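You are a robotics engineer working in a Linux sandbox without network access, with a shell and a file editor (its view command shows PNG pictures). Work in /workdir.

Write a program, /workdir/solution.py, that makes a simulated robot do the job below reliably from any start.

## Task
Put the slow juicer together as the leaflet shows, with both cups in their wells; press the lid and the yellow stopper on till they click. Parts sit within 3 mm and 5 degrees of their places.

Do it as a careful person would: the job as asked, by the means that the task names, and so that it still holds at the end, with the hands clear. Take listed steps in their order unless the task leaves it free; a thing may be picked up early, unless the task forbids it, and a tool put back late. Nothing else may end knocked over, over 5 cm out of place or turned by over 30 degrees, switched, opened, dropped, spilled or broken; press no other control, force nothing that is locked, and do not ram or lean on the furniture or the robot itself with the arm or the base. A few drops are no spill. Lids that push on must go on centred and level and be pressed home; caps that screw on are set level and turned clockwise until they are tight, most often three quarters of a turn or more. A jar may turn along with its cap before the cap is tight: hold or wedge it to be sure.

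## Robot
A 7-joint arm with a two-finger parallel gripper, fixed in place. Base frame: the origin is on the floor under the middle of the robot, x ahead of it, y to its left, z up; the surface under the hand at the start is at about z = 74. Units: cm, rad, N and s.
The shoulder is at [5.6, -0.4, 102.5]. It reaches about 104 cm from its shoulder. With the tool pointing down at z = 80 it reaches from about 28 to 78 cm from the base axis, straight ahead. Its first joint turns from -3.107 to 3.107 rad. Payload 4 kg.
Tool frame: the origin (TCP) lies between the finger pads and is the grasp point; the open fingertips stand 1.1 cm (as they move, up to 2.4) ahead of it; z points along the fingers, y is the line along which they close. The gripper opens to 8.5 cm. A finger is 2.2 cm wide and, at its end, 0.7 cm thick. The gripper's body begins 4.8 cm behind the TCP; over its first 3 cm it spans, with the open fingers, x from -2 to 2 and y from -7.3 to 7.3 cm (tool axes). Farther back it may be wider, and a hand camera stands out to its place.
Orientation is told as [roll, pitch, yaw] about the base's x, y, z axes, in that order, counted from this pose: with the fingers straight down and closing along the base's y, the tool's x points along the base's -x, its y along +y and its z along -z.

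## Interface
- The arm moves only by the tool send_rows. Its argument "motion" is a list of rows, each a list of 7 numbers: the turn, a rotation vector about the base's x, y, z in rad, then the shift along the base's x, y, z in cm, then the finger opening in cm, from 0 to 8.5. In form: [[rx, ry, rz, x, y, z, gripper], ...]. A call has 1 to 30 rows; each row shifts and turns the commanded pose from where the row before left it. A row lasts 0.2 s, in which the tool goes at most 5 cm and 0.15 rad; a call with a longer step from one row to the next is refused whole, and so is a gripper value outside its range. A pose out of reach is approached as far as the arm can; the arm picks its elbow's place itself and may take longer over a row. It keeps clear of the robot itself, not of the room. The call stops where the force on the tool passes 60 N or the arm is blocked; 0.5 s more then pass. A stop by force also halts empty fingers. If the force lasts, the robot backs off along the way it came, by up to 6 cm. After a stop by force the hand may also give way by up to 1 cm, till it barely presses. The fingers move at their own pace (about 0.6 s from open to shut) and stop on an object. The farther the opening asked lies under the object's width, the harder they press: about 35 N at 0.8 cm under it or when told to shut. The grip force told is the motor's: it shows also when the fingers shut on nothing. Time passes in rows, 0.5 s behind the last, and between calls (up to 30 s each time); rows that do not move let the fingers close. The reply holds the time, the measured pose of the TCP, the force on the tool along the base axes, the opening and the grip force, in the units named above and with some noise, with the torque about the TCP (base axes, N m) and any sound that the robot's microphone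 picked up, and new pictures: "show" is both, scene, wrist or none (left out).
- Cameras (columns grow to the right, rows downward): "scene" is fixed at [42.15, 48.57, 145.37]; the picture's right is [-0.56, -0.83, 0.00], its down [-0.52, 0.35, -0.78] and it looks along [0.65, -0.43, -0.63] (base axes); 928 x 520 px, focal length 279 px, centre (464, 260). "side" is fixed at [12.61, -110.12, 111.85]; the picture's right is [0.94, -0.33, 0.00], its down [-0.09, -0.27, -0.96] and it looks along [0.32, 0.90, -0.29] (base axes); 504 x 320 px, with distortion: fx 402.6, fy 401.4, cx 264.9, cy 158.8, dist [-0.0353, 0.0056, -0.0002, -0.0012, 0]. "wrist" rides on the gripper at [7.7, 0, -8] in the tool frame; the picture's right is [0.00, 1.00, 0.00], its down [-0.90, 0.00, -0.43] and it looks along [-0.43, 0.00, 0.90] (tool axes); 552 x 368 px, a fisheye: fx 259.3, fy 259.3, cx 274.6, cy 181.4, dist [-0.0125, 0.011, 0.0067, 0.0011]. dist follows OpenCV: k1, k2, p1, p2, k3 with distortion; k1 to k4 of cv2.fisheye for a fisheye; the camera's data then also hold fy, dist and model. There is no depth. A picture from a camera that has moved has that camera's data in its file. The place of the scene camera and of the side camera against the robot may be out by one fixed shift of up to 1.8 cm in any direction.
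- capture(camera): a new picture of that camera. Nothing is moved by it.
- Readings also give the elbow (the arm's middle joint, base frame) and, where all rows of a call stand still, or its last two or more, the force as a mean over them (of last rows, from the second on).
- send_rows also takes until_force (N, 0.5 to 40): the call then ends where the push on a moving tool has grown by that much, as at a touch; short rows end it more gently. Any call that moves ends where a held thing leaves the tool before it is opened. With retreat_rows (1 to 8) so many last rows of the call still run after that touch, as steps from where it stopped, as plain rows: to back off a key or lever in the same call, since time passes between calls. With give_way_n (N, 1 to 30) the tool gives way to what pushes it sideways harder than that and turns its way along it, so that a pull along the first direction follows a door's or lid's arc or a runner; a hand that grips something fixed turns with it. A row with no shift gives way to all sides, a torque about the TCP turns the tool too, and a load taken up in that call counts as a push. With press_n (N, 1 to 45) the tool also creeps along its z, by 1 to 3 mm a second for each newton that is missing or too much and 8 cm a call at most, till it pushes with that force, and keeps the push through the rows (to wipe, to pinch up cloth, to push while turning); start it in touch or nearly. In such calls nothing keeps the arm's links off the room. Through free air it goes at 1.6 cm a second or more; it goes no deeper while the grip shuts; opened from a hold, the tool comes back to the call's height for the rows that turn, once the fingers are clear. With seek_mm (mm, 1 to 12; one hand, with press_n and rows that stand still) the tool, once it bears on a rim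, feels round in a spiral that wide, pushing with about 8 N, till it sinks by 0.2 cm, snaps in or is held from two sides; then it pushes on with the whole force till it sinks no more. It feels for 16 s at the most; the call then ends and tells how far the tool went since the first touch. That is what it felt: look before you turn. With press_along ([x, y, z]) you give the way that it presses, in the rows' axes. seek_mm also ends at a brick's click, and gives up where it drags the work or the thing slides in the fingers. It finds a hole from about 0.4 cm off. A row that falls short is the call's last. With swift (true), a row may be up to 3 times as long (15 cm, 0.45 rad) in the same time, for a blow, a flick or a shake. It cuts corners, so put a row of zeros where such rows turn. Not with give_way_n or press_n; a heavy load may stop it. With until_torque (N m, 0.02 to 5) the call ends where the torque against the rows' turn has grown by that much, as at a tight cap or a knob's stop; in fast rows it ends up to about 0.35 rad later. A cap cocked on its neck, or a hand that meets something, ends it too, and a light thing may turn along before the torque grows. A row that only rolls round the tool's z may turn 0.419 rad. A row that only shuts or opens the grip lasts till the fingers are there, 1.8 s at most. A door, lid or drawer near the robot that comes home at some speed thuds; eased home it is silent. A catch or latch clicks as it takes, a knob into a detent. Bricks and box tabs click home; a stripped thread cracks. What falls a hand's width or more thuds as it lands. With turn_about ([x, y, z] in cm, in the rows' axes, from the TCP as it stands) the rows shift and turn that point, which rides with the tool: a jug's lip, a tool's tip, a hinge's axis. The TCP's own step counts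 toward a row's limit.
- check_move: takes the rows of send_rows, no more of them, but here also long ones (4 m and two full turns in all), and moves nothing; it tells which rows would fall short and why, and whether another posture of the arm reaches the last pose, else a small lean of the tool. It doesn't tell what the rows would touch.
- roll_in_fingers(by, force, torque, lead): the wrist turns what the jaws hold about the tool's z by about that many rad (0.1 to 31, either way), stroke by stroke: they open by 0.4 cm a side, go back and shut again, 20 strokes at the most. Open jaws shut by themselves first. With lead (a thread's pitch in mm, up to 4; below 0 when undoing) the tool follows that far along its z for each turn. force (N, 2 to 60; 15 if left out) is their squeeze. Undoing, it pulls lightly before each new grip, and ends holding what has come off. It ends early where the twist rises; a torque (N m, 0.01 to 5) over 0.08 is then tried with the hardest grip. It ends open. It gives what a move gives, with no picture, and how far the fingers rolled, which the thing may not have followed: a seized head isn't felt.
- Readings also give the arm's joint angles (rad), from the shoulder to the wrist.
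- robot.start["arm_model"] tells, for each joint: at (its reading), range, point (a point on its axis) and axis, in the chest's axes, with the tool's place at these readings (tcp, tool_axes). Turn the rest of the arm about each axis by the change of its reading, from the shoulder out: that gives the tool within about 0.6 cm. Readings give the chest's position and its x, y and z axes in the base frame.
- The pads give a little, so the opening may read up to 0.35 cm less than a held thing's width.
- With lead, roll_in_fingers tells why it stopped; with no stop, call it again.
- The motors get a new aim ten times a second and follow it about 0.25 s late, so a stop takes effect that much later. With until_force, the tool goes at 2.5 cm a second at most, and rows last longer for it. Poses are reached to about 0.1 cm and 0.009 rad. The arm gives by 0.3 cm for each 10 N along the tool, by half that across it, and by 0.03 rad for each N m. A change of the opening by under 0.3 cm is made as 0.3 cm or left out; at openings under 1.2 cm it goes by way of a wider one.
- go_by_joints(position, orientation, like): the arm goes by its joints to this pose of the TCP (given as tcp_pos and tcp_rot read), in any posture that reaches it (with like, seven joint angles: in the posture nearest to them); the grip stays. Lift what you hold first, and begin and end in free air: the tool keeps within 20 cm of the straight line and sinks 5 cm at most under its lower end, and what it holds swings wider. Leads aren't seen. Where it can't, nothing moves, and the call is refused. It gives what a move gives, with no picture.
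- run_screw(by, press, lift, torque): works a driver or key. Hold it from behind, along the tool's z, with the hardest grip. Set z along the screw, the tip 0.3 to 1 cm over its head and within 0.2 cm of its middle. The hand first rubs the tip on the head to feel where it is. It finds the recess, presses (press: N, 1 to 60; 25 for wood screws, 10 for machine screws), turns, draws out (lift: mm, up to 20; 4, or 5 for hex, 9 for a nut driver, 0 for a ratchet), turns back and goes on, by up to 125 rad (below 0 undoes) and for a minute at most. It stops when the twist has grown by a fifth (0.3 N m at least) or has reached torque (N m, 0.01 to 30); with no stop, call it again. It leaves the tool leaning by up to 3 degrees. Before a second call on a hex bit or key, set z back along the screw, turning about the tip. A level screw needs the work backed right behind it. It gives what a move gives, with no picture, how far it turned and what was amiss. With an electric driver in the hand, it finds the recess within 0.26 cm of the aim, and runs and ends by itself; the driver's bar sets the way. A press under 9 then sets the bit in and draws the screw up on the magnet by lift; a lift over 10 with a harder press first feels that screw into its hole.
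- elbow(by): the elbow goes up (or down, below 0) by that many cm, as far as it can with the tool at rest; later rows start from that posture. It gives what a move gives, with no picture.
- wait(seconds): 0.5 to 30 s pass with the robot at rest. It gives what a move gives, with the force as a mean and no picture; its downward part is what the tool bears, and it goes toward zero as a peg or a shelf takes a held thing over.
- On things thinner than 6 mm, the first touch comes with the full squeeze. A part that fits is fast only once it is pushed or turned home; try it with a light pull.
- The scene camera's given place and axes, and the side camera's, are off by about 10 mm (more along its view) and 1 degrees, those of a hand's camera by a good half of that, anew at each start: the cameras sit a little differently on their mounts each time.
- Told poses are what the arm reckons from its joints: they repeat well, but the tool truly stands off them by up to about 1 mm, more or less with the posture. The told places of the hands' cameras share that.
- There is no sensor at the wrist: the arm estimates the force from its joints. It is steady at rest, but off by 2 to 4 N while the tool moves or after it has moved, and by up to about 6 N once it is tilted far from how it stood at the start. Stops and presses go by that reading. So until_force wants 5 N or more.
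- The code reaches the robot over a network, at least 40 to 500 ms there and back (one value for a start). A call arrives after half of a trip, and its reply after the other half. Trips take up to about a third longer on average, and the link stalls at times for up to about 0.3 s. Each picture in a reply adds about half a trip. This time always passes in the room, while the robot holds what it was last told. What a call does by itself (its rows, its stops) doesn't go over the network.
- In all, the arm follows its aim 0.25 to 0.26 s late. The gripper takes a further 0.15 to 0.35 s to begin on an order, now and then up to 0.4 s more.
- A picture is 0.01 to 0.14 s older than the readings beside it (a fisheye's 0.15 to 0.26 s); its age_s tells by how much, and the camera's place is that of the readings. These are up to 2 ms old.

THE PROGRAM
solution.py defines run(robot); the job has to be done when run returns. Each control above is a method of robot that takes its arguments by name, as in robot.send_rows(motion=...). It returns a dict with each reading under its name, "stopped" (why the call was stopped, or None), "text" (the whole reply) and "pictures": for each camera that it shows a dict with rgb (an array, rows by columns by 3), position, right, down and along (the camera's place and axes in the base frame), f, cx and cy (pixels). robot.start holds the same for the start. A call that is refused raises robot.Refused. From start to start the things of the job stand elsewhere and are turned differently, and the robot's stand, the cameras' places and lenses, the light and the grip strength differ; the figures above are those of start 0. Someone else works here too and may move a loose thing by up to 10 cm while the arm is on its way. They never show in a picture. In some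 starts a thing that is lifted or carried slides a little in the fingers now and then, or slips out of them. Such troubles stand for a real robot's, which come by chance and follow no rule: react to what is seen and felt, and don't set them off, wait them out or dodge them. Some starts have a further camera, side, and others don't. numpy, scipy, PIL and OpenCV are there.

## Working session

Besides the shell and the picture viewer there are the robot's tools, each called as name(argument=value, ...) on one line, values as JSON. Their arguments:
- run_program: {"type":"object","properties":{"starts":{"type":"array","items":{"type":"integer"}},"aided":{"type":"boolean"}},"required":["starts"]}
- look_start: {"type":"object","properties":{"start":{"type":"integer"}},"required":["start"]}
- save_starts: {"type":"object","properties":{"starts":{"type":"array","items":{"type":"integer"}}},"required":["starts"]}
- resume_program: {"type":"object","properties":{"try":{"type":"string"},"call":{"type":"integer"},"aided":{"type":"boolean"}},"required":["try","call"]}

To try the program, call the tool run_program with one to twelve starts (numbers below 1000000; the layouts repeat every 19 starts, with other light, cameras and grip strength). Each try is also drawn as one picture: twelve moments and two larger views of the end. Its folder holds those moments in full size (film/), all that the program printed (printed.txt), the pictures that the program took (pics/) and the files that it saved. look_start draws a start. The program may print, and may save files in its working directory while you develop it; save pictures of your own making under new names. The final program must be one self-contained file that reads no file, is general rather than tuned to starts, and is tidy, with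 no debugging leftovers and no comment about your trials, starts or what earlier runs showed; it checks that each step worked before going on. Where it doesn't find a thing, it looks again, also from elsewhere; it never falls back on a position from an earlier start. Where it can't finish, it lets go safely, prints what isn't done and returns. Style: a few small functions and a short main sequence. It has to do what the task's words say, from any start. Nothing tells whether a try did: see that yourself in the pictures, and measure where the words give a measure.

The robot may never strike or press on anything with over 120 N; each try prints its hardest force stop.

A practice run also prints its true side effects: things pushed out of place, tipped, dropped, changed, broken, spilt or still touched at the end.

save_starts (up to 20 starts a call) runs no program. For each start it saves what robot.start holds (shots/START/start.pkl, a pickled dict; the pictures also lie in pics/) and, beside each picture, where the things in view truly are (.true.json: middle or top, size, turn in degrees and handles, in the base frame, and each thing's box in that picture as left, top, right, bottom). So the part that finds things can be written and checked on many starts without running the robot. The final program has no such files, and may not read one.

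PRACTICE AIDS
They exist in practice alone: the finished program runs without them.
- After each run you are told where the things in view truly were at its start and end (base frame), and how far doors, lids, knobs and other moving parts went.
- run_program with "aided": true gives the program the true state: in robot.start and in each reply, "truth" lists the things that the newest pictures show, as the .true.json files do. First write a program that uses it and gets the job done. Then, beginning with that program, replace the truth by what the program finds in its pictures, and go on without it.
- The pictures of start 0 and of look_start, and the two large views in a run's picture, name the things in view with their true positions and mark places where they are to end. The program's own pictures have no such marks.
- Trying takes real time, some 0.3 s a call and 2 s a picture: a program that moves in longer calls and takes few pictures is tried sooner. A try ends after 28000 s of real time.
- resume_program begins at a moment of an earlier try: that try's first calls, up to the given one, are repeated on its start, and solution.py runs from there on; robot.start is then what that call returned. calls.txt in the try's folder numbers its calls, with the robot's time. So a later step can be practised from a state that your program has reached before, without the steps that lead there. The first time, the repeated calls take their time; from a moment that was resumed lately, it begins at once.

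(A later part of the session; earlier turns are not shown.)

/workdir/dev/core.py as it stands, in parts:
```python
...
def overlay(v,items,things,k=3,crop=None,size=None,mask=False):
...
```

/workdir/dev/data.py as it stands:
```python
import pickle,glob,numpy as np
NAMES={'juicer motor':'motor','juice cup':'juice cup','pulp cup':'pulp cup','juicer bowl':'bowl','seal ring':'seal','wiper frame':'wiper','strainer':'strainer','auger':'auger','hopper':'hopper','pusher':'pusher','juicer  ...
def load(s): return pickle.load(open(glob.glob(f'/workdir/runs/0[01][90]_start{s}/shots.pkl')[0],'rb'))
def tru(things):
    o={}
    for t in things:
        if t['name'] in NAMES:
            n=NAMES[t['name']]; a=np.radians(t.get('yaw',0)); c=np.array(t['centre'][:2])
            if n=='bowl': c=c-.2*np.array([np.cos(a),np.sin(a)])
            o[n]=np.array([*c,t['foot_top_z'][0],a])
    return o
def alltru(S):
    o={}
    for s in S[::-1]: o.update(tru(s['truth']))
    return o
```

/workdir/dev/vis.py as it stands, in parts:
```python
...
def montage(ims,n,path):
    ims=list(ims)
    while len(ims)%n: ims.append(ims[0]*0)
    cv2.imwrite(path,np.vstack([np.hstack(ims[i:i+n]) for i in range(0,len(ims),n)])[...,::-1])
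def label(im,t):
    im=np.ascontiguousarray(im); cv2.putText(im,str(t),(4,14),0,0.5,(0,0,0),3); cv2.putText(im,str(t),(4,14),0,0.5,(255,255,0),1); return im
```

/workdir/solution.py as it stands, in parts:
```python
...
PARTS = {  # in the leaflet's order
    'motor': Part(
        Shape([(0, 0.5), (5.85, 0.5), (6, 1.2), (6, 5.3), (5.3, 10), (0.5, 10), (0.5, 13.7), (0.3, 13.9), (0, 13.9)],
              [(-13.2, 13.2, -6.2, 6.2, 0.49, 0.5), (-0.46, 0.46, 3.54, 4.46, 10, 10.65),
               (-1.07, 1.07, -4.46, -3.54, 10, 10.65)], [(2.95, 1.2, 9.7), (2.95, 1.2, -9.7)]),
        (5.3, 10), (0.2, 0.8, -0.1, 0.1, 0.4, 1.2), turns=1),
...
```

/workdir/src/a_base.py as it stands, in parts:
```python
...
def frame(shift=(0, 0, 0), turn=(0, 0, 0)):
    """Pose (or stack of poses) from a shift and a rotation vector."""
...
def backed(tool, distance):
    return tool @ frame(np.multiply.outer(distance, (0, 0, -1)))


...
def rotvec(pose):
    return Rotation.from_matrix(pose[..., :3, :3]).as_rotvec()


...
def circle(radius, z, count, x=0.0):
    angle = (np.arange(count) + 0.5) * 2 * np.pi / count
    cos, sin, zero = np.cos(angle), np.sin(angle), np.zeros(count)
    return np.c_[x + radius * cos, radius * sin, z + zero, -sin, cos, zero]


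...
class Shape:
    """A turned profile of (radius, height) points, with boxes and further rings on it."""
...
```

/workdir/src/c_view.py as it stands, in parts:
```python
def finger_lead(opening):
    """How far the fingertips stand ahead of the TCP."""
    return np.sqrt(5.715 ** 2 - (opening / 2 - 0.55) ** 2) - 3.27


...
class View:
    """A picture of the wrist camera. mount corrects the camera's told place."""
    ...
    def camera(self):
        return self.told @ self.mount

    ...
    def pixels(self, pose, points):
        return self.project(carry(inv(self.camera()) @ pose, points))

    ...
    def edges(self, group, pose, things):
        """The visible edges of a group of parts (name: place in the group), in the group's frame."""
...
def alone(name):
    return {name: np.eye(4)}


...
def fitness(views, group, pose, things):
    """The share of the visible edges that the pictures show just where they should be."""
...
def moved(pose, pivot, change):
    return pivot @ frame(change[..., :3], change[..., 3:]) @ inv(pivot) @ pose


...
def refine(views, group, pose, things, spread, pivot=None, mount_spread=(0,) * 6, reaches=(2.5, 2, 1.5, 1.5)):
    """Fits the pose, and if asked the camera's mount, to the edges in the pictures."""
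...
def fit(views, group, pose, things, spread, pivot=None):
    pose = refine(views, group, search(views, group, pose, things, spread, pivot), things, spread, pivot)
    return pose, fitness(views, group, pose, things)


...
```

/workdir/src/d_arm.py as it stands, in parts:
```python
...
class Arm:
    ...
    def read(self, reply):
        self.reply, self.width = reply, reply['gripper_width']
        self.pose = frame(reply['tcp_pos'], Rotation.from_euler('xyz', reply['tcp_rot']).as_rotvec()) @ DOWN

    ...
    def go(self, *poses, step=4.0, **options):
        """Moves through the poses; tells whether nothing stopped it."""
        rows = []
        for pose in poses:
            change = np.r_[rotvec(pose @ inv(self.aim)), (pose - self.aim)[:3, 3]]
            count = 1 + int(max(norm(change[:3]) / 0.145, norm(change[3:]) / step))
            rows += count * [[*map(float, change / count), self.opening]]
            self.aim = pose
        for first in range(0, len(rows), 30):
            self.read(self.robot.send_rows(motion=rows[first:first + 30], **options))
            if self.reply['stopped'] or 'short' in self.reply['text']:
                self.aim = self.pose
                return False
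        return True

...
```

```bash
cd /workdir; cut -c1-210 runs/013_start21/log.txt | sed "s/stopped in row/stop/; s/the force on the tool changed by as much as was asked.*//; s/send_rows//"
```

```text
   #1 7s go_by_joints  [ 44.69   6.82 112.2 ] F [0.6 0.8 0.1] w 8.53
find ['motor'] [] -> 1 err [-0.24  0.93 -0.16] tilt 0/0
find ['pulp cup' 'juice cup' 'bowl'] [] -> 11 err [-0.02 -0.02 -0.15] tilt 0/0
bearings [ 1.1   0.44  0.03 -0.    0.   -0.01] missing  err [-0.02 -0.06  0.03] tilt 0/0
== #25 sight pulp cup err [ 0.05 -0.13 -0.1 ] tilt 0/0 posture [ 49.18   0.75  -0.05 135.04]
   #27 82s  {'until_force': 8} [ 9.87 47.98 81.24] F [0.9 1.9 2.5] w 8.00
picked w 5.71
  #31 in hand w 5.68 [ 0.12  0.09  0.05 -0.01  0.01  0.  ] err [ 0.06 -0.1  -0.06] tilt 1/0
      motor err [ 0.02 -0.04  0.05] tilt 0/0 goal [64.56 32.08 82.13]
  #33 in hand w 5.68 [-0.07 -0.02 -0.03  0.   -0.   -0.02] err [ 0.02 -0.1   0.02] tilt 0/1
      motor err [-0.06 -0.1   0.02] tilt 0/0 goal [64.55 32.03 82.07]
   #35 98s  {'until_force': 6} [64.59 32.06 82.1 ] F [-0.2  0.   2.7] w 5.68 stop 8: 
  #41 seat [-0.1  -0.01 -0.03] [0.   0.01 0.02] 0.54 err [ 0.08 -0.11 -0.08] tilt 0/0
== #45 sight juice cup err [-0.05 -0.06 -0.09] tilt 0/0 posture [ 65.56   1.02   0.07 124.55]
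   #47 119s  {'until_force': 8} [ 74.12 -13.19  81.72] F [0.3 0.1 1.7] w 8.09
picked w 5.71
  #51 in hand w 5.71 [ 0.09  0.11 -0.05 -0.    0.   -0.01] err [ 0.05 -0.05  0.04] tilt 0/0
      motor err [-0.01 -0.1  -0.01] tilt 0/0 goal [51.71 17.19 82.09]
  #53 in hand w 5.71 [ 0.   -0.07 -0.03  0.   -0.   -0.  ] err [ 0.07 -0.05  0.07] tilt 0/0
      motor err [-0.03 -0.05 -0.04] tilt 0/0 goal [51.69 17.2  82.04]
   #55 134s  {'until_force': 6} [51.71 17.21 82.26] F [0.5 1.1 1.4] w 5.71 stop 8: 
  #61 seat [-0.06  0.07  0.02] [-0.    0.    0.01] 0.58 err [ 0.07 -0.17 -0.11] tilt 0/0
== #65 sight bowl err [ 0.02 -0.09 -0.17] tilt 0/0 posture [ 64.01   1.1    0.5  125.31]
   #67 156s  {'until_force': 8} [44.44 50.41 80.04] F [0.4 1.1 1.5] w 3.04
picked w 0.35
  #71 in hand w 0.35 [-0.07  0.02 -0.03 -0.   -0.   -0.01] err [-0.12  0.05 -0.23] tilt 0/1
      motor err [-0.07 -0.06 -0.02] tilt 0/0 goal [58.12 18.96 89.83]
  #73 in hand w 0.35 [ 0.01  0.04 -0.   -0.    0.   -0.  ] err [-0.12  0.03 -0.23] tilt 0/0
      motor err [-0.03 -0.09  0.01] tilt 0/0 goal [58.14 18.97 89.87]
   #75 172s  {'until_force': 6} [58.14 18.95 90.25] F [-0.1  1.7 -0.1] w 0.35 stop 19: 
   #76 176s  {'press_n': 8, 'seek_mm': 4, 'press_along': [0, 0, -1]} [58.   18.92 89.68] F [0.1 0.6 0. ] w 0.35 the tool went since the first touch: [-0.15, 0.0, -0.52] stop 3: it sank and be
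  #82 seat [ 0.02  0.06 -0.13] [-0. -0. -0.] 0.49 err [-0.08  0.05 -0.02] tilt 0/0
== #86 sight stopper err [-0.01 -0.04 -0.07] tilt 0/0 posture [ 49.81   0.53  -0.01 132.38]
   #88 199s  {'until_force': 8} [60.05  0.43 77.38] F [ 0.6  0.  -0.1] w 4.00
picked w 2.00
  #92 in hand w 2.00 [-0.36  0.02  0.22 -0.02  0.08 -0.01] err [-0.14 -0.14 -0.34] tilt 4/1
      motor err [ 0.03 -0.2  -0.08] tilt 0/0 goal [53.17 18.49 89.76]
  #94 in hand w 2.15 [ 0.38 -0.04  1.09  0.03 -0.65  0.03] err [-0.95 -0.51 -0.99] tilt 37/5
      motor err [ 0.03 -0.19 -0.06] tilt 0/0 goal [52.36 17.9  90.34]
   #97 213s  {'until_force': 6} [52.39 17.94 90.51] F [-0.4 -0.5  0.1] w 2.29 stop 9: 
  #117 seat [ 0.35 -0.24  0.05] [-0.   -0.04  0.04] 0.29 err [-0.8  -0.27 -0.6 ] tilt 0/33
== #121 sight seal err [-0.08 -0.06 -0.05] tilt 0/0 posture [ 60.99   0.96   1.46 125.83]
   #123 253s  {'until_force': 8} [66.47  6.39 76.61] F [-0.8  0.8  1.6] w 4.81
picked w 2.93
  #127 in hand w 2.93 [0.05 0.08 0.04 0.01 0.01 0.01] err [-0.13 -0.12 -0.2 ] tilt 1/0
      motor err [ 0.07 -0.15 -0.1 ] tilt 0/0 goal [58.39 24.59 87.67]
  #129 in hand w 2.93 [-0.02 -0.04  0.01 -0.01  0.    0.01] err [-0.16 -0.1  -0.25] tilt 0/0
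      motor err [ 0.08 -0.16 -0.1 ] tilt 0/0 goal [58.43 24.56 87.69]
   #133 271s  {'until_force': 6} [58.41 24.56 88.32] F [0.7 1.9 0. ] w 3.68 stop 13: 
   #134 275s  {'press_n': 8, 'seek_mm': 4, 'press_along': [0, 0, -1]} [58.37 24.48 87.56] F [2.  1.7 1.9] w 3.68 the tool went since the first touch: [-0.06, -0.1, -0.78] stop 3: it sank and 
  #140 seat [0.07 0.03 0.1 ] [-0.01 -0.01  0.01] 0.60 err [-0.03 -0.08 -0.12] tilt 0/0
== #144 sight wiper err [-0.01 -0.07 -0.11] tilt 0/0 posture [ 44.17   0.66   0.14 137.32]
   #146 297s  {'until_force': 8} [31.38 34.64 81.53] F [-0.8  1.4  0.5] w 2.00
picked w 0.52
  #150 in hand w 0.52 [ 0.04  0.01 -0.1  -0.   -0.    0.02] err [ 0.   -0.09 -0.12] tilt 0/0
      motor err [ 0.05 -0.17 -0.11] tilt 0/0 goal [56.13 28.8  92.32]
  #152 in hand w 0.52 [ 0.01  0.02 -0.01  0.    0.    0.  ] err [-0.05 -0.1  -0.1 ] tilt 0/0
      motor err [ 0.07 -0.19 -0.11] tilt 0/0 goal [56.13 28.79 92.32]
   #156 315s  {'until_force': 6} [56.17 28.83 92.44] F [-0.4  0.2  1.3] w 0.52 stop 19: 
  #162 seat [0.1  0.01 0.05] [ 0. -0.  0.] 0.47 err [-0.04 -0.18 -0.12] tilt 0/0
== #166 sight strainer err [-0.03 -0.04 -0.12] tilt 0/0 posture [ 66.29   1.06  -0.01 124.38]
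   #168 336s  {'until_force': 8} [75.25  9.56 82.7 ] F [1.  1.7 1.1] w 2.00
picked w 0.64
  #172 in hand w 0.64 [-0.12  0.07  0.07  0.01 -0.01  0.  ] err [-0.1   0.05 -0.24] tilt 1/0
      motor err [ 0.07 -0.06 -0.12] tilt 0/0 goal [59.64 20.58 93.75]
  #174 in hand w 0.64 [-0.    0.02 -0.   -0.    0.01  0.  ] err [-0.1   0.05 -0.29] tilt 1/1
      motor err [ 0.06 -0.1  -0.11] tilt 0/0 goal [59.63 20.55 93.75]
   #176 351s  {'until_force': 6} [59.65 20.51 93.61] F [ 0.6 -1.7  2.1] w 0.64
  #182 seat [ 0.03 -0.06 -0.  ] [ 0.   -0.    0.01] 0.72 err [-0.03 -0.03 -0.1 ] tilt 0/0
== #186 sight auger err [ 0.07 -0.12 -0.01] tilt 0/0 posture [ 67.92   1.28  -0.   122.78]
   #188 372s  {'until_force': 8} [72.96  0.12 82.81] F [0.5 0.5 1.6] w 4.99
picked w 3.16
  #192 in hand w 3.16 [ 0.01  0.   -0.   -0.02  0.    0.02] err [ 0.16 -0.06  0.09] tilt 1/0
      motor err [ 0.09 -0.17 -0.06] tilt 0/0 goal [58.49 24.53 93.53]
  #194 in hand w 3.16 [-0.    0.04  0.07  0.01 -0.01 -0.02] err [ 0.08 -0.03  0.03] tilt 1/1
      motor err [ 0.06 -0.17 -0.07] tilt 0/0 goal [58.44 24.56 93.6 ]
   #198 391s  {'until_force': 6} [58.46 24.63 93.77] F [0.6 0.1 2.1] w 3.16 stop 16: 
  #204 seat [ 0.09  0.12 -0.  ] [ 0.   -0.03 -0.01] 0.41 err [ 0.09 -0.07 -0.16] tilt 0/0
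== #208 sight lid err [-0.06 -0.01 -0.19] tilt 0/0 posture [ 65.95   0.7   -0.06 122.67]
   #210 412s  {'until_force': 8} [85.03  2.74 81.74] F [ 0.8 -0.8  0.4] w 6.47
picked w 4.29
  #214 in hand w 4.29 [-0.01  0.11 -0.03  0.    0.   -0.  ] err [ 0.06 -0.12 -0.06] tilt 0/0
      motor err [ 0.1  -0.1  -0.08] tilt 0/0 goal [57.62 24.26 96.52]
  #216 in hand w 4.29 [-0.02 -0.02 -0.03  0.   -0.   -0.01] err [ 0.01 -0.03 -0.11] tilt 0/0
      motor err [ 0.12 -0.09 -0.08] tilt 0/0 goal [57.67 24.27 96.5 ]
   #219 430s  {'until_force': 6} [57.69 24.31 96.66] F [ 0.4 -0.9 -0.4] w 4.29 stop 10: 
   #224 434s  {} [57.63 24.28 96.54] F [-3.7 -3.2 14.2] w 4.23 heard: snap
  #230 seat [ 0.07 -0.09  0.01] [ 0.   -0.   -0.04] 0.68 err [-0.12 -0.01 -0.07] tilt 0/0
== #234 sight hopper err [-0.18 -0.02 -0.16] tilt 0/0 posture [ 58.43   1.28   0.89 123.23]
   #236 461s  {'until_force': 8} [40.76 40.75 88.26] F [3.  2.3 1.2] w 2.00
   #237 467s  {'until_force': 8} [31.82 44.41 78.18] F [ 2.3  1.6 -0.2] w 2.00
picked w 0.35
  #241 in hand w 0.35 [-0.01  0.05 -0.01 -0.01  0.02 -0.  ] err [ 0.12  0.17 -0.2 ] tilt 1/1
      motor err [ 0.05 -0.02  0.02] tilt 0/0 goal [55.39 21.1  99.6 ]
  #243 in hand w 0.35 [ 0.02  0.   -0.08 -0.    0.   -0.  ] err [ 0.02  0.11 -0.17] tilt 0/0
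      motor err [ 0.04 -0.03  0.04] tilt 0/0 goal [55.41 21.15 99.56]
   #245 483s  {'until_force': 6} [55.5  21.2  99.43] F [2.  1.  2.3] w 0.35 stop 11: 
  #251 seat [-0.03  0.07 -0.1 ] [-0.    0.    0.02] 0.44 err [-0.1   0.06  0.01] tilt 0/0
== #255 sight pusher err [-0.01 -0.01 -0.12] tilt 0/0 posture [ 61.39   1.06  -0.04 128.66]
   #257 506s  {'until_force': 8} [66.14 -5.27 82.37] F [1.1 0.5 2.6] w 4.47
picked w 2.61
  #261 in hand w 2.61 [ 0.03  0.06 -0.01  0.    0.   -0.  ] err [-0.01 -0.05 -0.08] tilt 0/0
      motor err [ 0.07 -0.15  0.03] tilt 0/0 goal [ 58.42  24.59 100.97]
  #263 in hand w 2.61 [ 0.   -0.   -0.04  0.01 -0.    0.03] err [-0.03 -0.12 -0.05] tilt 1/0
      motor err [ 0.04 -0.15  0.01] tilt 0/0 goal [ 58.38  24.58 100.91]
   #267 526s  {'until_force': 6} [ 58.43  24.64 100.96] F [1.3 1.4 2.8] w 2.61 stop 19: 
  #273 seat [-0.04  0.    0.02] [ 0.    0.02 -0.  ] 0.64 err [-0.04 -0.14 -0.05] tilt 0/0
end calls 273 t 534.00 real 776.55 cpu 56.60
```

View /workdir/runs/013_start21/film.png

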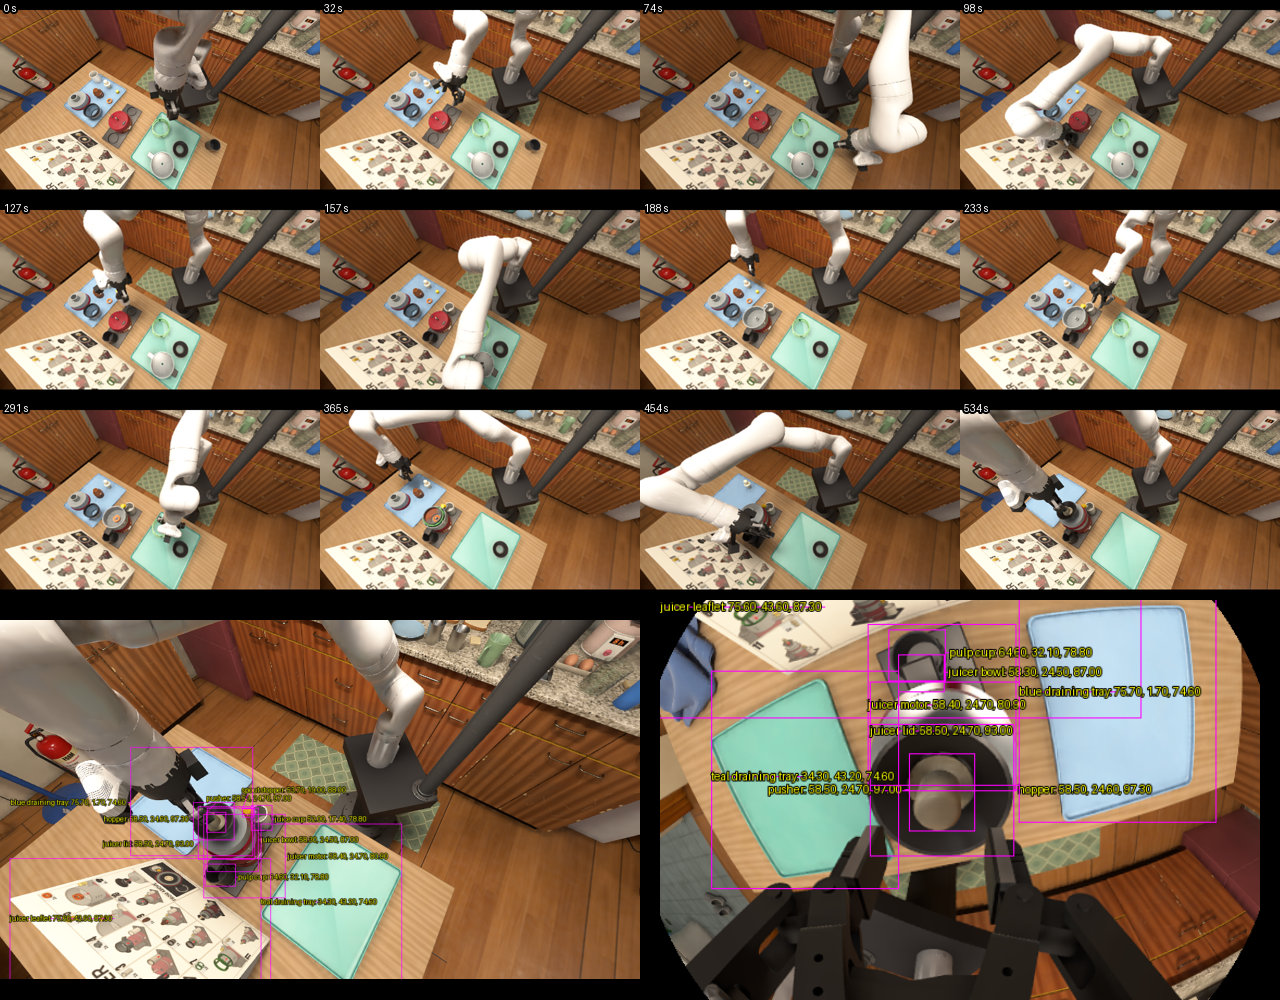

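```bash
cd /workdir && cat > dev/show.sh <<'E'
#!/bin/sh
cut -c1-230 $1/log.txt | sed "s/stopped in row/stop/; s/the force on the tool changed by as much as was asked.*//; s/send_rows//; s/{'press_n.*-1]}/SEEK/; s/the tool went since the first touch://; s/'until_force'/uf/" | grep -v "^      motor"
E
chmod +x dev/show.sh; dev/show.sh runs/013_start24 | grep -v "uf: 8" ; cat >> dev/core.py <<'E'
def runlog(d):
    L=pickle.load(open(glob.glob('/workdir/runs/'+d+'/log.pkl')[0],'rb')); return {e['n']:e for e in L if 'n' in e}
def view(e):
    p=dict(e['pic']); p['rgb']=cv2.imdecode(p['rgb'],1); return View(p,e['T'],e['w'],e['mount'].copy())
def true_things(e): return {NAMES[t['name']]:t for t in e['o'].get('truth') or () if t['name'] in NAMES}
np.set_printoptions(precision=2,suppress=True,linewidth=200)
E
cat > /tmp/t11.py <<'E'
exec(open('/workdir/dev/core.py').read())
ims=[]
for d in ('013_start21','013_start24'):
    L=runlog(d)
    for n,e in L.items():
        if e['call']=='capture' and 'stopper' in e['held']:
            v=view(e); ims.append(label(overlay(v,{'stopper':v.tool@e['held']['stopper']},{},k=4,crop=2.2,size=450),(n,e['w'],true_things(e)['stopper']['tilt'])))
montage(ims,4,'/tmp/a.png')
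E
python /tmp/t11.py
```

```text
   #1 7s go_by_joints  [ 44.65   6.88 112.24] F [1.4 0.5 0.8] w 8.51
find ['motor'] [] -> 1 err [-0.25 -0.08  0.42] tilt 0/0
   #19 58s elbow  [ 35.75 -25.75  98.65] F [1.1 0.4 0.5] w 8.51 out of reach, approached as far as the arm can: row 1
find ['pulp cup' 'juice cup' 'bowl'] [] -> 11 err [0.04 0.1  0.06] tilt 0/0
bearings [-0.17 -0.34  0.34 -0.01 -0.    0.01] missing  err [0.06 0.12 0.17] tilt 0/0
== #27 sight pulp cup err [-0.1  -0.01 -0.04] tilt 0/0 posture [ 38.71   0.55  -0.03 138.98]
picked w 5.72
  #33 in hand w 5.72 [ 0.01 -0.08 -0.01 -0.    0.    0.01] err [0.01 0.17 0.03] tilt 0/0
  #35 in hand w 5.72 [-0.01  0.03 -0.05 -0.    0.    0.01] err [-0.04  0.09  0.01] tilt 0/0
   #37 114s  {uf: 6} [ 26.71 -27.59  82.11] F [0.3 0.9 2.4] w 5.72 stop 8: 
  #43 seat [-0.08  0.05 -0.04] [ 0.    0.   -0.03] 0.45 err [0.01 0.07 0.04] tilt 0/0
== #47 sight juice cup err [0.16 0.12 0.03] tilt 0/0 posture [ 68.22   1.12   0.05 121.7 ]
picked w 5.68
  #53 in hand w 5.68 [ 0.06 -0.06  0.02  0.    0.01 -0.  ] err [0.06 0.16 0.08] tilt 0/0
  #55 in hand w 5.68 [ 0.03 -0.01 -0.03 -0.    0.   -0.  ] err [0.13 0.13 0.09] tilt 0/1
   #58 157s  {uf: 6} [ 44.82 -21.28  82.31] F [-0.6  1.3  1. ] w 5.68 stop 8: 
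  #64 seat [ 0.02 -0.04  0.01] [-0. -0.  0.] 0.67 err [0.01 0.16 0.04] tilt 0/0
== #68 sight bowl err [-0.01  0.13  0.02] tilt 0/0 posture [ 42.58   0.67  -0.99 137.09]
picked w 0.51
  #75 in hand w 0.51 [-0.05 -0.04  0.04  0.    0.    0.01] err [-0.17  0.06 -0.06] tilt 0/0
  #77 in hand w 0.51 [-0.04 -0.02 -0.01  0.    0.    0.  ] err [-0.15  0.05 -0.03] tilt 0/0
   #81 209s  {uf: 6} [ 39.96 -28.52  90.05] F [-0.3  1.2 -1.8] w 0.51 stop 19: 
  #87 seat [ 0.05 -0.12 -0.08] [ 0.   -0.    0.01] 0.42 err [-0.14  0.17  0.08] tilt 0/0
== #91 sight stopper err [ 0.12  0.05 -0.01] tilt 0/0 posture [ 54.74   0.8    0.32 130.08]
picked w 1.96
  #97 in hand w 1.96 [-0.44 -0.04  0.17  0.01  0.08  0.01] err [-0.18  0.05 -0.17] tilt 5/0
  #99 in hand w 2.17 [ 0.26  0.01 -0.34 -0.01 -0.01  0.02] err [-0.02  0.11  0.16] tilt 1/5
   #102 257s  {uf: 6} [ 43.68 -21.86  89.56] F [-0.2  3.1  3.3] w 2.28 stop 9: 
   #107 263s  {} [ 43.78 -21.82  89.24] F [-0.7  5.  21.8] w 2.28 heard: snap
  #113 seat [-0.05  0.05  0.04] [0.01 0.   0.  ] 0.56 err [-0.02  0.09  0.02] tilt 0/0
== #117 sight seal err [0.07 0.1  0.12] tilt 0/0 posture [ 58.85   0.9    0.19 127.43]
picked w 2.83
  #123 in hand w 2.83 [ 0.01 -0.02 -0.    0.    0.01 -0.01] err [-0.02  0.13 -0.04] tilt 0/0
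  #125 in hand w 2.83 [-0.02 -0.03 -0.06 -0.01  0.   -0.  ] err [-0.02  0.16 -0.06] tilt 0/0
   #129 307s  {uf: 6} [ 35.89 -24.44  88.44] F [-1.   1.5  1. ] w 3.69 stop 12: 
   #130 310s  SEEK [ 35.82 -24.35  87.7 ] F [-1.5  1.   0.6] w 3.69  [-0.08, 0.08, -0.77] stop 3: it sank and bears again, o
  #136 seat [-0.01  0.01  0.05] [ 0.01 -0.01 -0.03] 0.59 err [0.03 0.15 0.02] tilt 0/0
== #140 sight wiper err [-0.14  0.08 -0.04] tilt 0/0 posture [ 32.52   0.45   0.2  140.91]
picked w 0.44
  #146 in hand w 0.44 [-0.04 -0.01 -0.02 -0.   -0.   -0.01] err [0.   0.15 0.02] tilt 0/0
  #148 in hand w 0.44 [ 0.06  0.02 -0.03 -0.   -0.   -0.  ] err [0.02 0.2  0.01] tilt 0/0
   #151 354s  {uf: 6} [ 32.03 -27.09  92.52] F [0.2 2.6 4.3] w 0.44
  #157 seat [ 0.07 -0.08 -0.04] [ 0.    0.   -0.01] 0.44 err [-0.05  0.22  0.02] tilt 0/0
== #161 sight strainer err [0.01 0.16 0.02] tilt 0/0 posture [ 66.36   1.22   0.1  124.5 ]
picked w 0.61
  #167 in hand w 0.61 [ 0.04 -0.09  0.12  0.01 -0.    0.  ] err [-0.07  0.11  0.03] tilt 1/1
  #169 in hand w 0.61 [-0.02  0.03  0.03 -0.01  0.   -0.  ] err [-0.07  0.14 -0.04] tilt 0/0
   #171 397s  {uf: 6} [ 38.32 -20.95  93.85] F [ 0.   1.  -0.9] w 0.61 stop 12: 
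  #177 seat [ 0.11 -0.09 -0.09] [-0. -0. -0.] 0.58 err [-0.17  0.22  0.09] tilt 0/0
== #181 sight auger err [0.12 0.07 0.05] tilt 0/0 posture [ 67.3    1.26   0.   123.53]
picked w 3.15
  #187 in hand w 3.15 [ 0.09 -0.02  0.13  0.01 -0.01  0.  ] err [0.09 0.14 0.02] tilt 1/0
  #189 in hand w 3.15 [-0.02  0.01 -0.09 -0.01  0.    0.01] err [0.05 0.05 0.01] tilt 0/1
   #191 440s  {uf: 6} [ 35.98 -24.4   93.84] F [-0.8  1.9  1.4] w 3.15 stop 16: 
  #197 seat [ 0.18 -0.02  0.16] [-0.01 -0.03 -0.03] 0.38 err [ 0.1   0.11 -0.1 ] tilt 0/0
== #201 sight lid err [ 0.05  0.18 -0.04] tilt 0/0 posture [ 69.17   1.     0.08 119.92]
picked w 4.35
  #207 in hand w 4.35 [ 0.02 -0.05 -0.01 -0.   -0.    0.01] err [0.05 0.11 0.  ] tilt 0/0
  #209 in hand w 4.35 [ 0.03 -0.02  0.05  0.   -0.    0.  ] err [-0.04  0.18  0.03] tilt 0/0
   #212 484s  {uf: 6} [ 35.37 -24.06  96.76] F [-1.1  2.4  0.1] w 4.35 stop 10: 
   #217 490s  {} [ 35.38 -24.03  96.57] F [-4.6  5.9 19.1] w 4.35 heard: snap
  #223 seat [-0.    0.02 -0.03] [-0. -0.  0.] 0.63 err [0.03 0.1  0.05] tilt 0/0
== #227 sight hopper err [-0.03  0.07  0.04] tilt 0/0 posture [ 44.3    1.09   1.27 129.74]
picked w 0.36
  #233 in hand w 0.36 [-0.15  0.   -0.1  -0.01 -0.02  0.01] err [ 0.28  0.19 -0.  ] tilt 2/2
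  #235 in hand w 0.36 [ 0.02 -0.   -0.07 -0.01 -0.01 -0.  ] err [ 0.18  0.21 -0.  ] tilt 1/1
   #237 537s  {uf: 6} [ 31.45 -24.87  99.51] F [-1.1  2.7  5.3] w 0.36
  #243 seat [ 0.07  0.01 -0.02] [-0.    0.   -0.03] 0.44 err [0.08 0.17 0.2 ] tilt 0/0
== #247 sight pusher err [0.1  0.13 0.05] tilt 0/0 posture [ 62.63   1.1   -0.02 127.79]
picked w 2.56
  #253 in hand w 2.56 [-0.01 -0.06  0.09 -0.01  0.   -0.01] err [-0.02  0.16 -0.01] tilt 1/1
  #255 in hand w 2.56 [-0.02 -0.04 -0.02 -0.   -0.    0.  ] err [0.02 0.16 0.01] tilt 0/1
   #257 584s  {uf: 6} [ 35.88 -24.52 101.13] F [-0.4  1.9  1.2] w 2.56 stop 19: 
  #263 seat [-0.02 -0.01  0.02] [0.01 0.01 0.01] 0.63 err [-0.01  0.19  0.07] tilt 0/0
end calls 263 t 592.30 real 816.72 cpu 57.59
```

View /tmp/a.png

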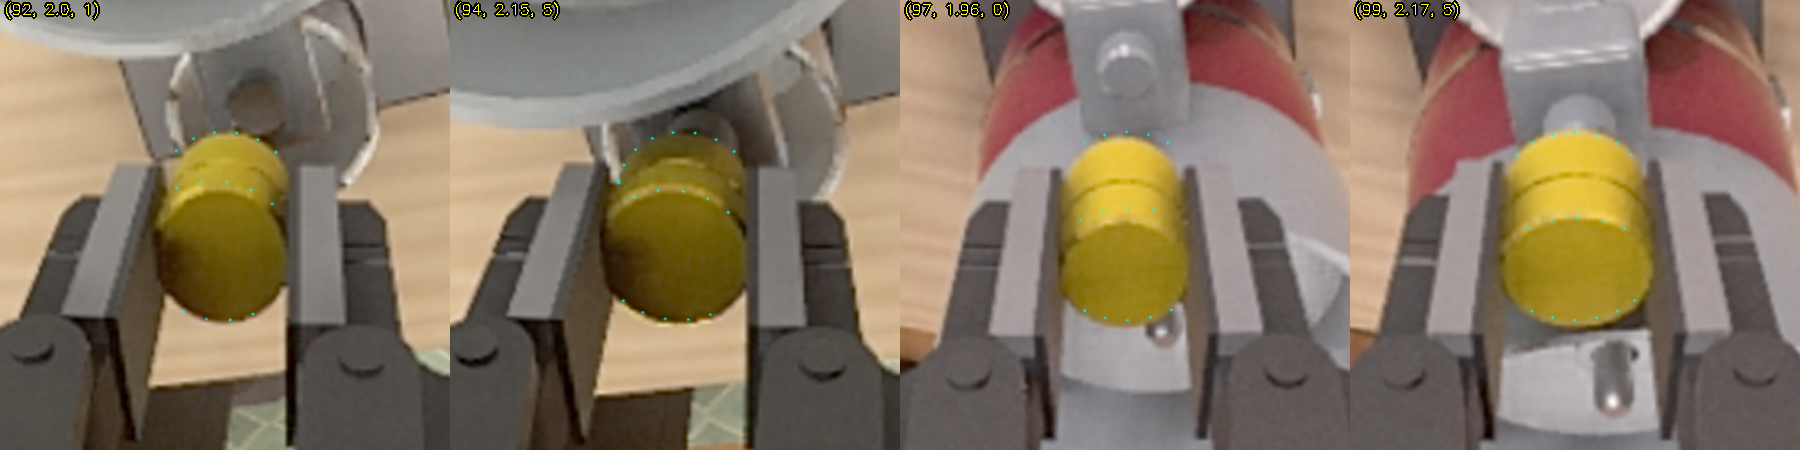

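```bash
cd /workdir && cat > /tmp/t12.py <<'E'
exec(open('/workdir/dev/core.py').read())
ims=[]
for d in ('013_start21','013_start24'):
    L=runlog(d); C=[e for e in L.values() if e['call']=='capture']
    for i,e in enumerate(C):
        if 'stopper' in e['held'] and 'stopper' not in C[i-1]['held']:
            for k in (-2,-1,0,1,2,3):
                f=C[i+k]; v=view(f); t=true_things(f)['stopper']; c=np.array(t['centre']); u=v.pixels(np.eye(4),c[None])[0]; h=1.9*260/norm(v.camera()[:3,3]-c)
                m=np.float32(np.dstack(np.meshgrid(u.real+np.linspace(-h,h,300),u.imag+np.linspace(-h,h,300))))
                ims.append(cv2.remap(v.picture['rgb'],m,None,cv2.INTER_LANCZOS4))
            print(t)
montage(ims,6,'/tmp/a.png')
E
python /tmp/t12.py
```

```text
{'name': 'spout stopper', 'centre': [54.0, 18.9, 88.1], 'size': [2.3, 2.3, 2.0], 'yaw': -25.0, 'tilt': 33, 'foot_top_z': [86.3, 89.8]}
{'name': 'spout stopper', 'centre': [43.5, -21.9, 87.6], 'size': [2.3, 2.3, 2.0], 'yaw': -31.0, 'tilt': 0, 'foot_top_z': [86.6, 88.6]}
```

View /tmp/a.png

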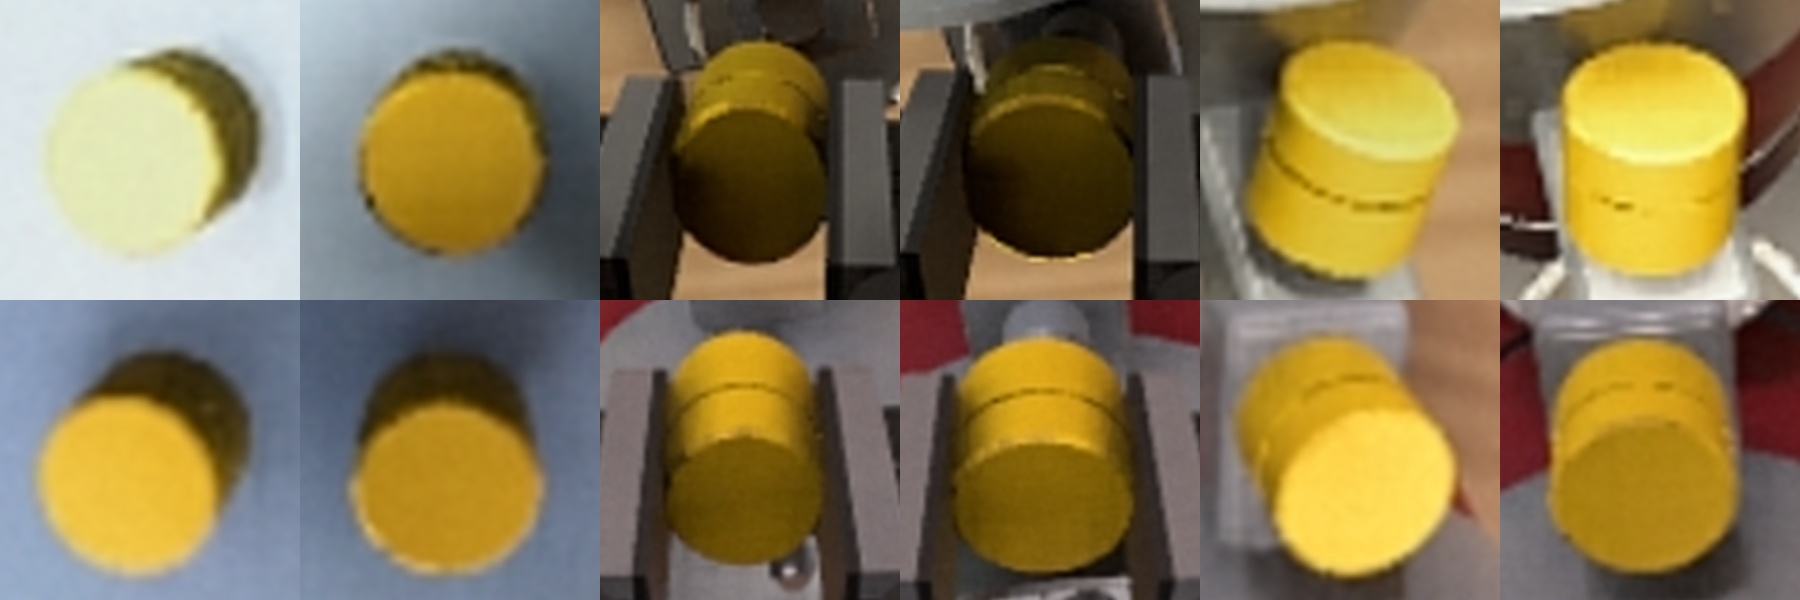

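```bash
cd /workdir && cat > /tmp/t13.py <<'E'
exec(open('/workdir/dev/core.py').read())
name='stopper'; D=[]
for d in ('013_start21','013_start24'):
    L=runlog(d); C=[e for e in L.values() if e['call']=='capture']
    for i,e in enumerate(C):
        if name in e['held'] and name not in C[i-1]['held']:
            V=[view(C[i-2]),view(C[i-1])]; p=C[i-1]['things'][name]; vh=view(e); g=inv(e['held'][name]); 
            t=true_things(C[i-1])[name]; p0=frame(np.r_[t['centre'][:2],74.4])
            th=true_things(e)[name]; ph=vh.tool@e['held'][name]; ph[:3,3]=np.array(th['centre'])-(0,0,1)
            D.append((V,p0,1,np.eye(4))); D.append(([vh],ph,e['w']/2.24,frame(turn=rotvec(inv(vh.tool)@ph))))
            if d.endswith('24'):
                t=true_things(C[i+3])[name]; D.append(([view(C[i+2]),view(C[i+3])],frame(np.array(t['centre'])-(0,0,1)),1,np.eye(4)))
def score(x,show=False):
    sh=Shape([(0,0),(x[0],0),(x[1],x[2]),(0,x[2]+.01)]); sh.fixed_edges=np.vstack([circle(x[0],0,60),circle(x[1],x[2],60)]+([circle(1.13,x[4],60)] if x[4] else [])); PARTS[name].shape=sh; o=[]
    for V,p,sy,R in D:
        g={name:R.T@np.diag([1+x[3]*(1-sy),sy,1,1])@R}; r=refine(V,g,p,{},(.1,.1,.04,.003,.003,0)); f=fitness(V,g,r,{}); o.append(f)
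        if show: print((r-p)[:3,3],'%.2f'%f)
    return np.mean(o)
x=np.array([1.12,1.12,1.93,.2,0]); print(score(x,1))
for it in range(3):
    for k,st in enumerate((.02,.02,.03,.05)):
        c=[x+np.eye(5)[k]*st*j for j in range(-3,4)]; x=max(c,key=score)
    print(x,score(x))
score(x,1)
for z in np.arange(.7,1.4,.05): x[4]=z; print('%.2f %.3f'%(z,score(x)),end='; ')
E
python /tmp/t13.py
```

```text
[ 0.   -0.05 -0.01] 0.66
[ 0.02 -0.07 -0.02] 0.45
[0.12 0.05 0.01] 0.77
[-0.02  0.05 -0.01] 0.43
[-0.09  0.06  0.02] 0.62
0.5853527187913079
[1.1  1.12 1.93 0.15 0.  ] 0.5999170099826056
[1.1  1.12 1.93 0.15 0.  ] 0.5999170099826056
[1.1  1.12 1.93 0.15 0.  ] 0.5999170099826056
[ 0.01 -0.05 -0.01] 0.65
[ 0.03 -0.06 -0.01] 0.49
[0.1  0.05 0.01] 0.78
[-0.    0.07 -0.  ] 0.47
[-0.08  0.07  0.02] 0.61
0.70 0.500; 0.75 0.499; 0.80 0.499; 0.85 0.500; 0.90 0.500; 0.95 0.499; 1.00 0.501; 1.05 0.506; 1.10 0.510; 1.15 0.506; 1.20 0.503; 1.25 0.510; 1.30 0.513; 1.35 0.511; 
```

```bash
cd /workdir && cat > /tmp/t14.py <<'E'
exec(open('/workdir/dev/core.py').read())
def both(view,name,held,width):
    part, turn = PARTS[name], frame(turn=rotvec(held))
    squeeze = min(width / part.width, 1) if part.soft else 1
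    group = {name: turn.T @ np.diag([1.15 - 0.15 * squeeze, squeeze, 1, 1]) @ turn}
    pads, pose = backed(view.tool, 0.7 - finger_lead(width)), view.tool @ held
    best, sure = fit([view], group, pose, {}, (0.1, 0.08, 0.1, 0.015, 0.015, 0.015), pads)
    O=[fit([view], group, moved(pose, pads, np.r_[0, 0, 0, 0, angle, 0]), {}, (0.6, 0.2, 0.6, 0.05, 0.1, 0.06), pads) for angle in (0, 0, *np.arange(-1.2, 1.3, 0.15))]
    o,w=max(O,key=lambda x:x[1]); return best,sure,o,w,pads,len(view.edges(group,pose,{}))
d=sys.argv[1]; L=runlog(d); C=[e for e in L.values() if e['call']=='capture']
for i,e in enumerate(C):
    for name in e['held']:
        if name in C[i-1]['held']: continue
        v=view(e); b,s,o,w,pads,n=both(v,name,e['held'][name],e['w']); ch=inv(pads)@o@inv(b)@pads
        out='%-10s n %3d narrow %.2f wide %.2f %s %.2f |'%(name,n,s,w,ch[[0,2],3],rotvec(ch)[1])
        for dv in ((.4,0,0,0,0,0),(0,0,.5,0,0,0),(-.3,0,.3,0,0,0),(0,0,0,0,.15,0),(0,0,.3,0,-.4,0)):
            h=inv(v.tool)@moved(b,pads,np.array(dv)); b2,s2,o2,w2,_,_=both(v,name,h,e['w']); ch=inv(pads)@o2@inv(b)@pads
            out+=' %.2f>%.2f(%.1f %.2f)'%(s2,w2,norm(ch[:3,3]),abs(rotvec(ch)[1]))
        print(out)
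E
export OMP_NUM_THREADS=1; python /tmp/t14.py 013_start21 >/tmp/o0 & python /tmp/t14.py 013_start24 > /tmp/o1; wait; cat /tmp/o0 /tmp/o1 | sort -s -k1,1
```

```text
auger      n  39 narrow 0.27 wide 0.32 [-0.1   0.13] 0.01 | 0.27>0.33(0.3 0.02) 0.29>0.33(0.5 0.05) 0.27>0.33(0.5 0.05) 0.15>0.31(0.6 0.05) 0.14>0.31(0.5 0.05)
auger      n  39 narrow 0.32 wide 0.33 [ 0.02 -0.  ] -0.01 | 0.28>0.36(2.1 0.24) 0.28>0.33(0.1 0.01) 0.31>0.32(0.0 0.00) 0.23>0.35(1.1 0.11) 0.15>0.31(0.0 0.00)
bowl       n 160 narrow 0.51 wide 0.51 [ 0.01 -0.  ] -0.00 | 0.51>0.51(0.0 0.00) 0.42>0.51(0.0 0.00) 0.49>0.51(0.0 0.00) 0.29>0.51(0.0 0.00) 0.07>0.51(0.1 0.00)
bowl       n 197 narrow 0.45 wide 0.45 [-0.01 -0.02] 0.00 | 0.43>0.45(0.0 0.00) 0.38>0.45(0.1 0.00) 0.42>0.45(0.0 0.00) 0.21>0.45(0.0 0.00) 0.04>0.45(0.0 0.00)
hopper     n  86 narrow 0.49 wide 0.52 [-0.03 -0.2 ] 0.02 | 0.50>0.53(0.2 0.01) 0.40>0.53(0.2 0.01) 0.44>0.53(0.2 0.01) 0.23>0.53(0.2 0.01) 0.08>0.52(0.2 0.04)
hopper     n  96 narrow 0.39 wide 0.42 [-0.28 -0.02] 0.06 | 0.37>0.41(0.2 0.05) 0.33>0.42(0.3 0.06) 0.35>0.42(0.3 0.06) 0.17>0.42(0.5 0.11) 0.11>0.41(0.5 0.11)
juice cup  n  79 narrow 0.51 wide 0.51 [-0.   -0.01] 0.00 | 0.50>0.51(0.0 0.00) 0.49>0.51(0.0 0.00) 0.48>0.50(0.0 0.00) 0.18>0.50(0.0 0.00) 0.09>0.51(0.0 0.00)
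juice cup  n  76 narrow 0.52 wide 0.52 [-0.    0.01] 0.00 | 0.50>0.52(0.0 0.00) 0.51>0.52(0.0 0.00) 0.50>0.52(0.0 0.00) 0.19>0.52(0.0 0.00) 0.09>0.52(0.0 0.00)
lid        n  93 narrow 0.58 wide 0.59 [-0.   -0.01] 0.00 | 0.56>0.59(0.0 0.00) 0.57>0.61(0.0 0.01) 0.57>0.59(0.0 0.00) 0.33>0.58(0.0 0.00) 0.09>0.58(0.0 0.00)
lid        n 109 narrow 0.54 wide 0.55 [-0.  0.] -0.00 | 0.54>0.54(0.0 0.00) 0.53>0.54(0.0 0.00) 0.54>0.54(0.0 0.00) 0.19>0.55(0.0 0.00) 0.05>0.54(0.0 0.00)
pulp cup   n  69 narrow 0.52 wide 0.53 [0.01 0.  ] 0.00 | 0.51>0.52(0.0 0.00) 0.47>0.53(0.0 0.00) 0.50>0.51(0.0 0.00) 0.27>0.53(0.0 0.00) 0.09>0.53(0.0 0.00)
pulp cup   n  67 narrow 0.41 wide 0.40 [ 0.01 -0.01] 0.00 | 0.41>0.41(0.0 0.00) 0.34>0.41(0.0 0.00) 0.41>0.41(0.0 0.00) 0.16>0.41(0.0 0.00) 0.04>0.40(0.0 0.00)
pusher     n  53 narrow 0.44 wide 0.46 [ 0.01 -0.03] 0.00 | 0.44>0.45(0.0 0.00) 0.36>0.46(0.0 0.00) 0.36>0.46(0.0 0.00) 0.28>0.47(0.0 0.00) 0.23>0.47(0.0 0.00)
pusher     n  57 narrow 0.39 wide 0.40 [ 0.01 -0.01] 0.00 | 0.39>0.42(0.0 0.00) 0.33>0.40(0.0 0.00) 0.30>0.41(0.0 0.00) 0.22>0.40(0.0 0.00) 0.10>0.41(0.0 0.00)
seal       n  54 narrow 0.43 wide 0.46 [ 0.01 -0.02] 0.00 | 0.44>0.46(0.1 0.02) 0.39>0.45(0.0 0.00) 0.37>0.45(0.0 0.01) 0.27>0.46(0.1 0.01) 0.23>0.46(0.0 0.02)
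seal       n  53 narrow 0.42 wide 0.45 [ 0.04 -0.06] 0.02 | 0.42>0.45(0.0 0.01) 0.39>0.45(0.1 0.02) 0.39>0.45(0.1 0.02) 0.26>0.44(0.1 0.04) 0.19>0.45(0.1 0.00)
stopper    n  16 narrow 0.40 wide 0.50 [-0.14  0.15] 0.05 | 0.26>0.50(0.2 0.05) 0.31>0.50(0.2 0.05) 0.34>0.53(2.4 0.61) 0.29>0.54(1.9 0.38) 0.38>0.51(2.2 0.59)
stopper    n  18 narrow 0.33 wide 0.51 [0.19 0.53] -0.58 | 0.30>0.52(0.6 0.59) 0.35>0.51(1.3 0.60) 0.37>0.51(1.2 0.59) 0.31>0.53(0.7 0.59) 0.13>0.51(0.6 0.58)
strainer   n  90 narrow 0.57 wide 0.59 [0.14 0.18] -0.01 | 0.58>0.59(0.1 0.01) 0.53>0.59(0.2 0.01) 0.56>0.59(0.1 0.01) 0.24>0.58(0.1 0.01) 0.18>0.59(0.2 0.01)
strainer   n 111 narrow 0.51 wide 0.51 [-0.  0.] -0.00 | 0.50>0.51(0.0 0.00) 0.46>0.50(0.1 0.00) 0.49>0.50(0.1 0.00) 0.15>0.51(0.0 0.00) 0.14>0.50(0.0 0.00)
wiper      n 206 narrow 0.55 wide 0.55 [ 0.   -0.03] 0.00 | 0.54>0.55(0.0 0.00) 0.52>0.55(0.0 0.00) 0.52>0.55(0.0 0.00) 0.25>0.55(0.0 0.00) 0.16>0.55(0.0 0.00)
wiper      n 215 narrow 0.50 wide 0.50 [0.01 0.  ] 0.00 | 0.50>0.50(0.0 0.00) 0.48>0.50(0.0 0.00) 0.50>0.50(0.0 0.00) 0.26>0.50(0.0 0.00) 0.11>0.50(0.0 0.00)
```

```bash
cd /workdir && cat > /tmp/t15.py <<'E'
exec(open('/workdir/dev/core.py').read())
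ims=[]; name='auger'
for d in ('013_start21','013_start24'):
    L=runlog(d); C=[e for e in L.values() if e['call']=='capture']
    for i,e in enumerate(C):
        if name in e['held'] and name not in C[i-1]['held']:
            for f in (C[2 if d[-1]=='1' else 1],C[i-2],C[i-1],C[i]):
                v=view(f); t=true_things(f)[name]; c=np.array(t['centre']); p=frame(c-(0,0,3.7))
                u=v.pixels(np.eye(4),c[None])[0]; h=4.6*260/norm(v.camera()[:3,3]-c); k=450/2/h
                m=np.float32(np.dstack(np.meshgrid(u.real+np.linspace(-h,h,450),u.imag+np.linspace(-h,h,450))))
                im=cv2.remap(np.uint8((v.picture['rgb']/255)**.6*255),m,None,cv2.INTER_LANCZOS4)
                for q in (v.pixels(p,v.edges(alone(name),p,{})[:,:3])-u)*k+225+225j: cv2.circle(im,(int(q.real),int(q.imag)),1,(0,255,255),-1)
                ims.append(im)
montage(ims,4,'/tmp/a.png')
E
python /tmp/t15.py
```

```text
(no output)
```

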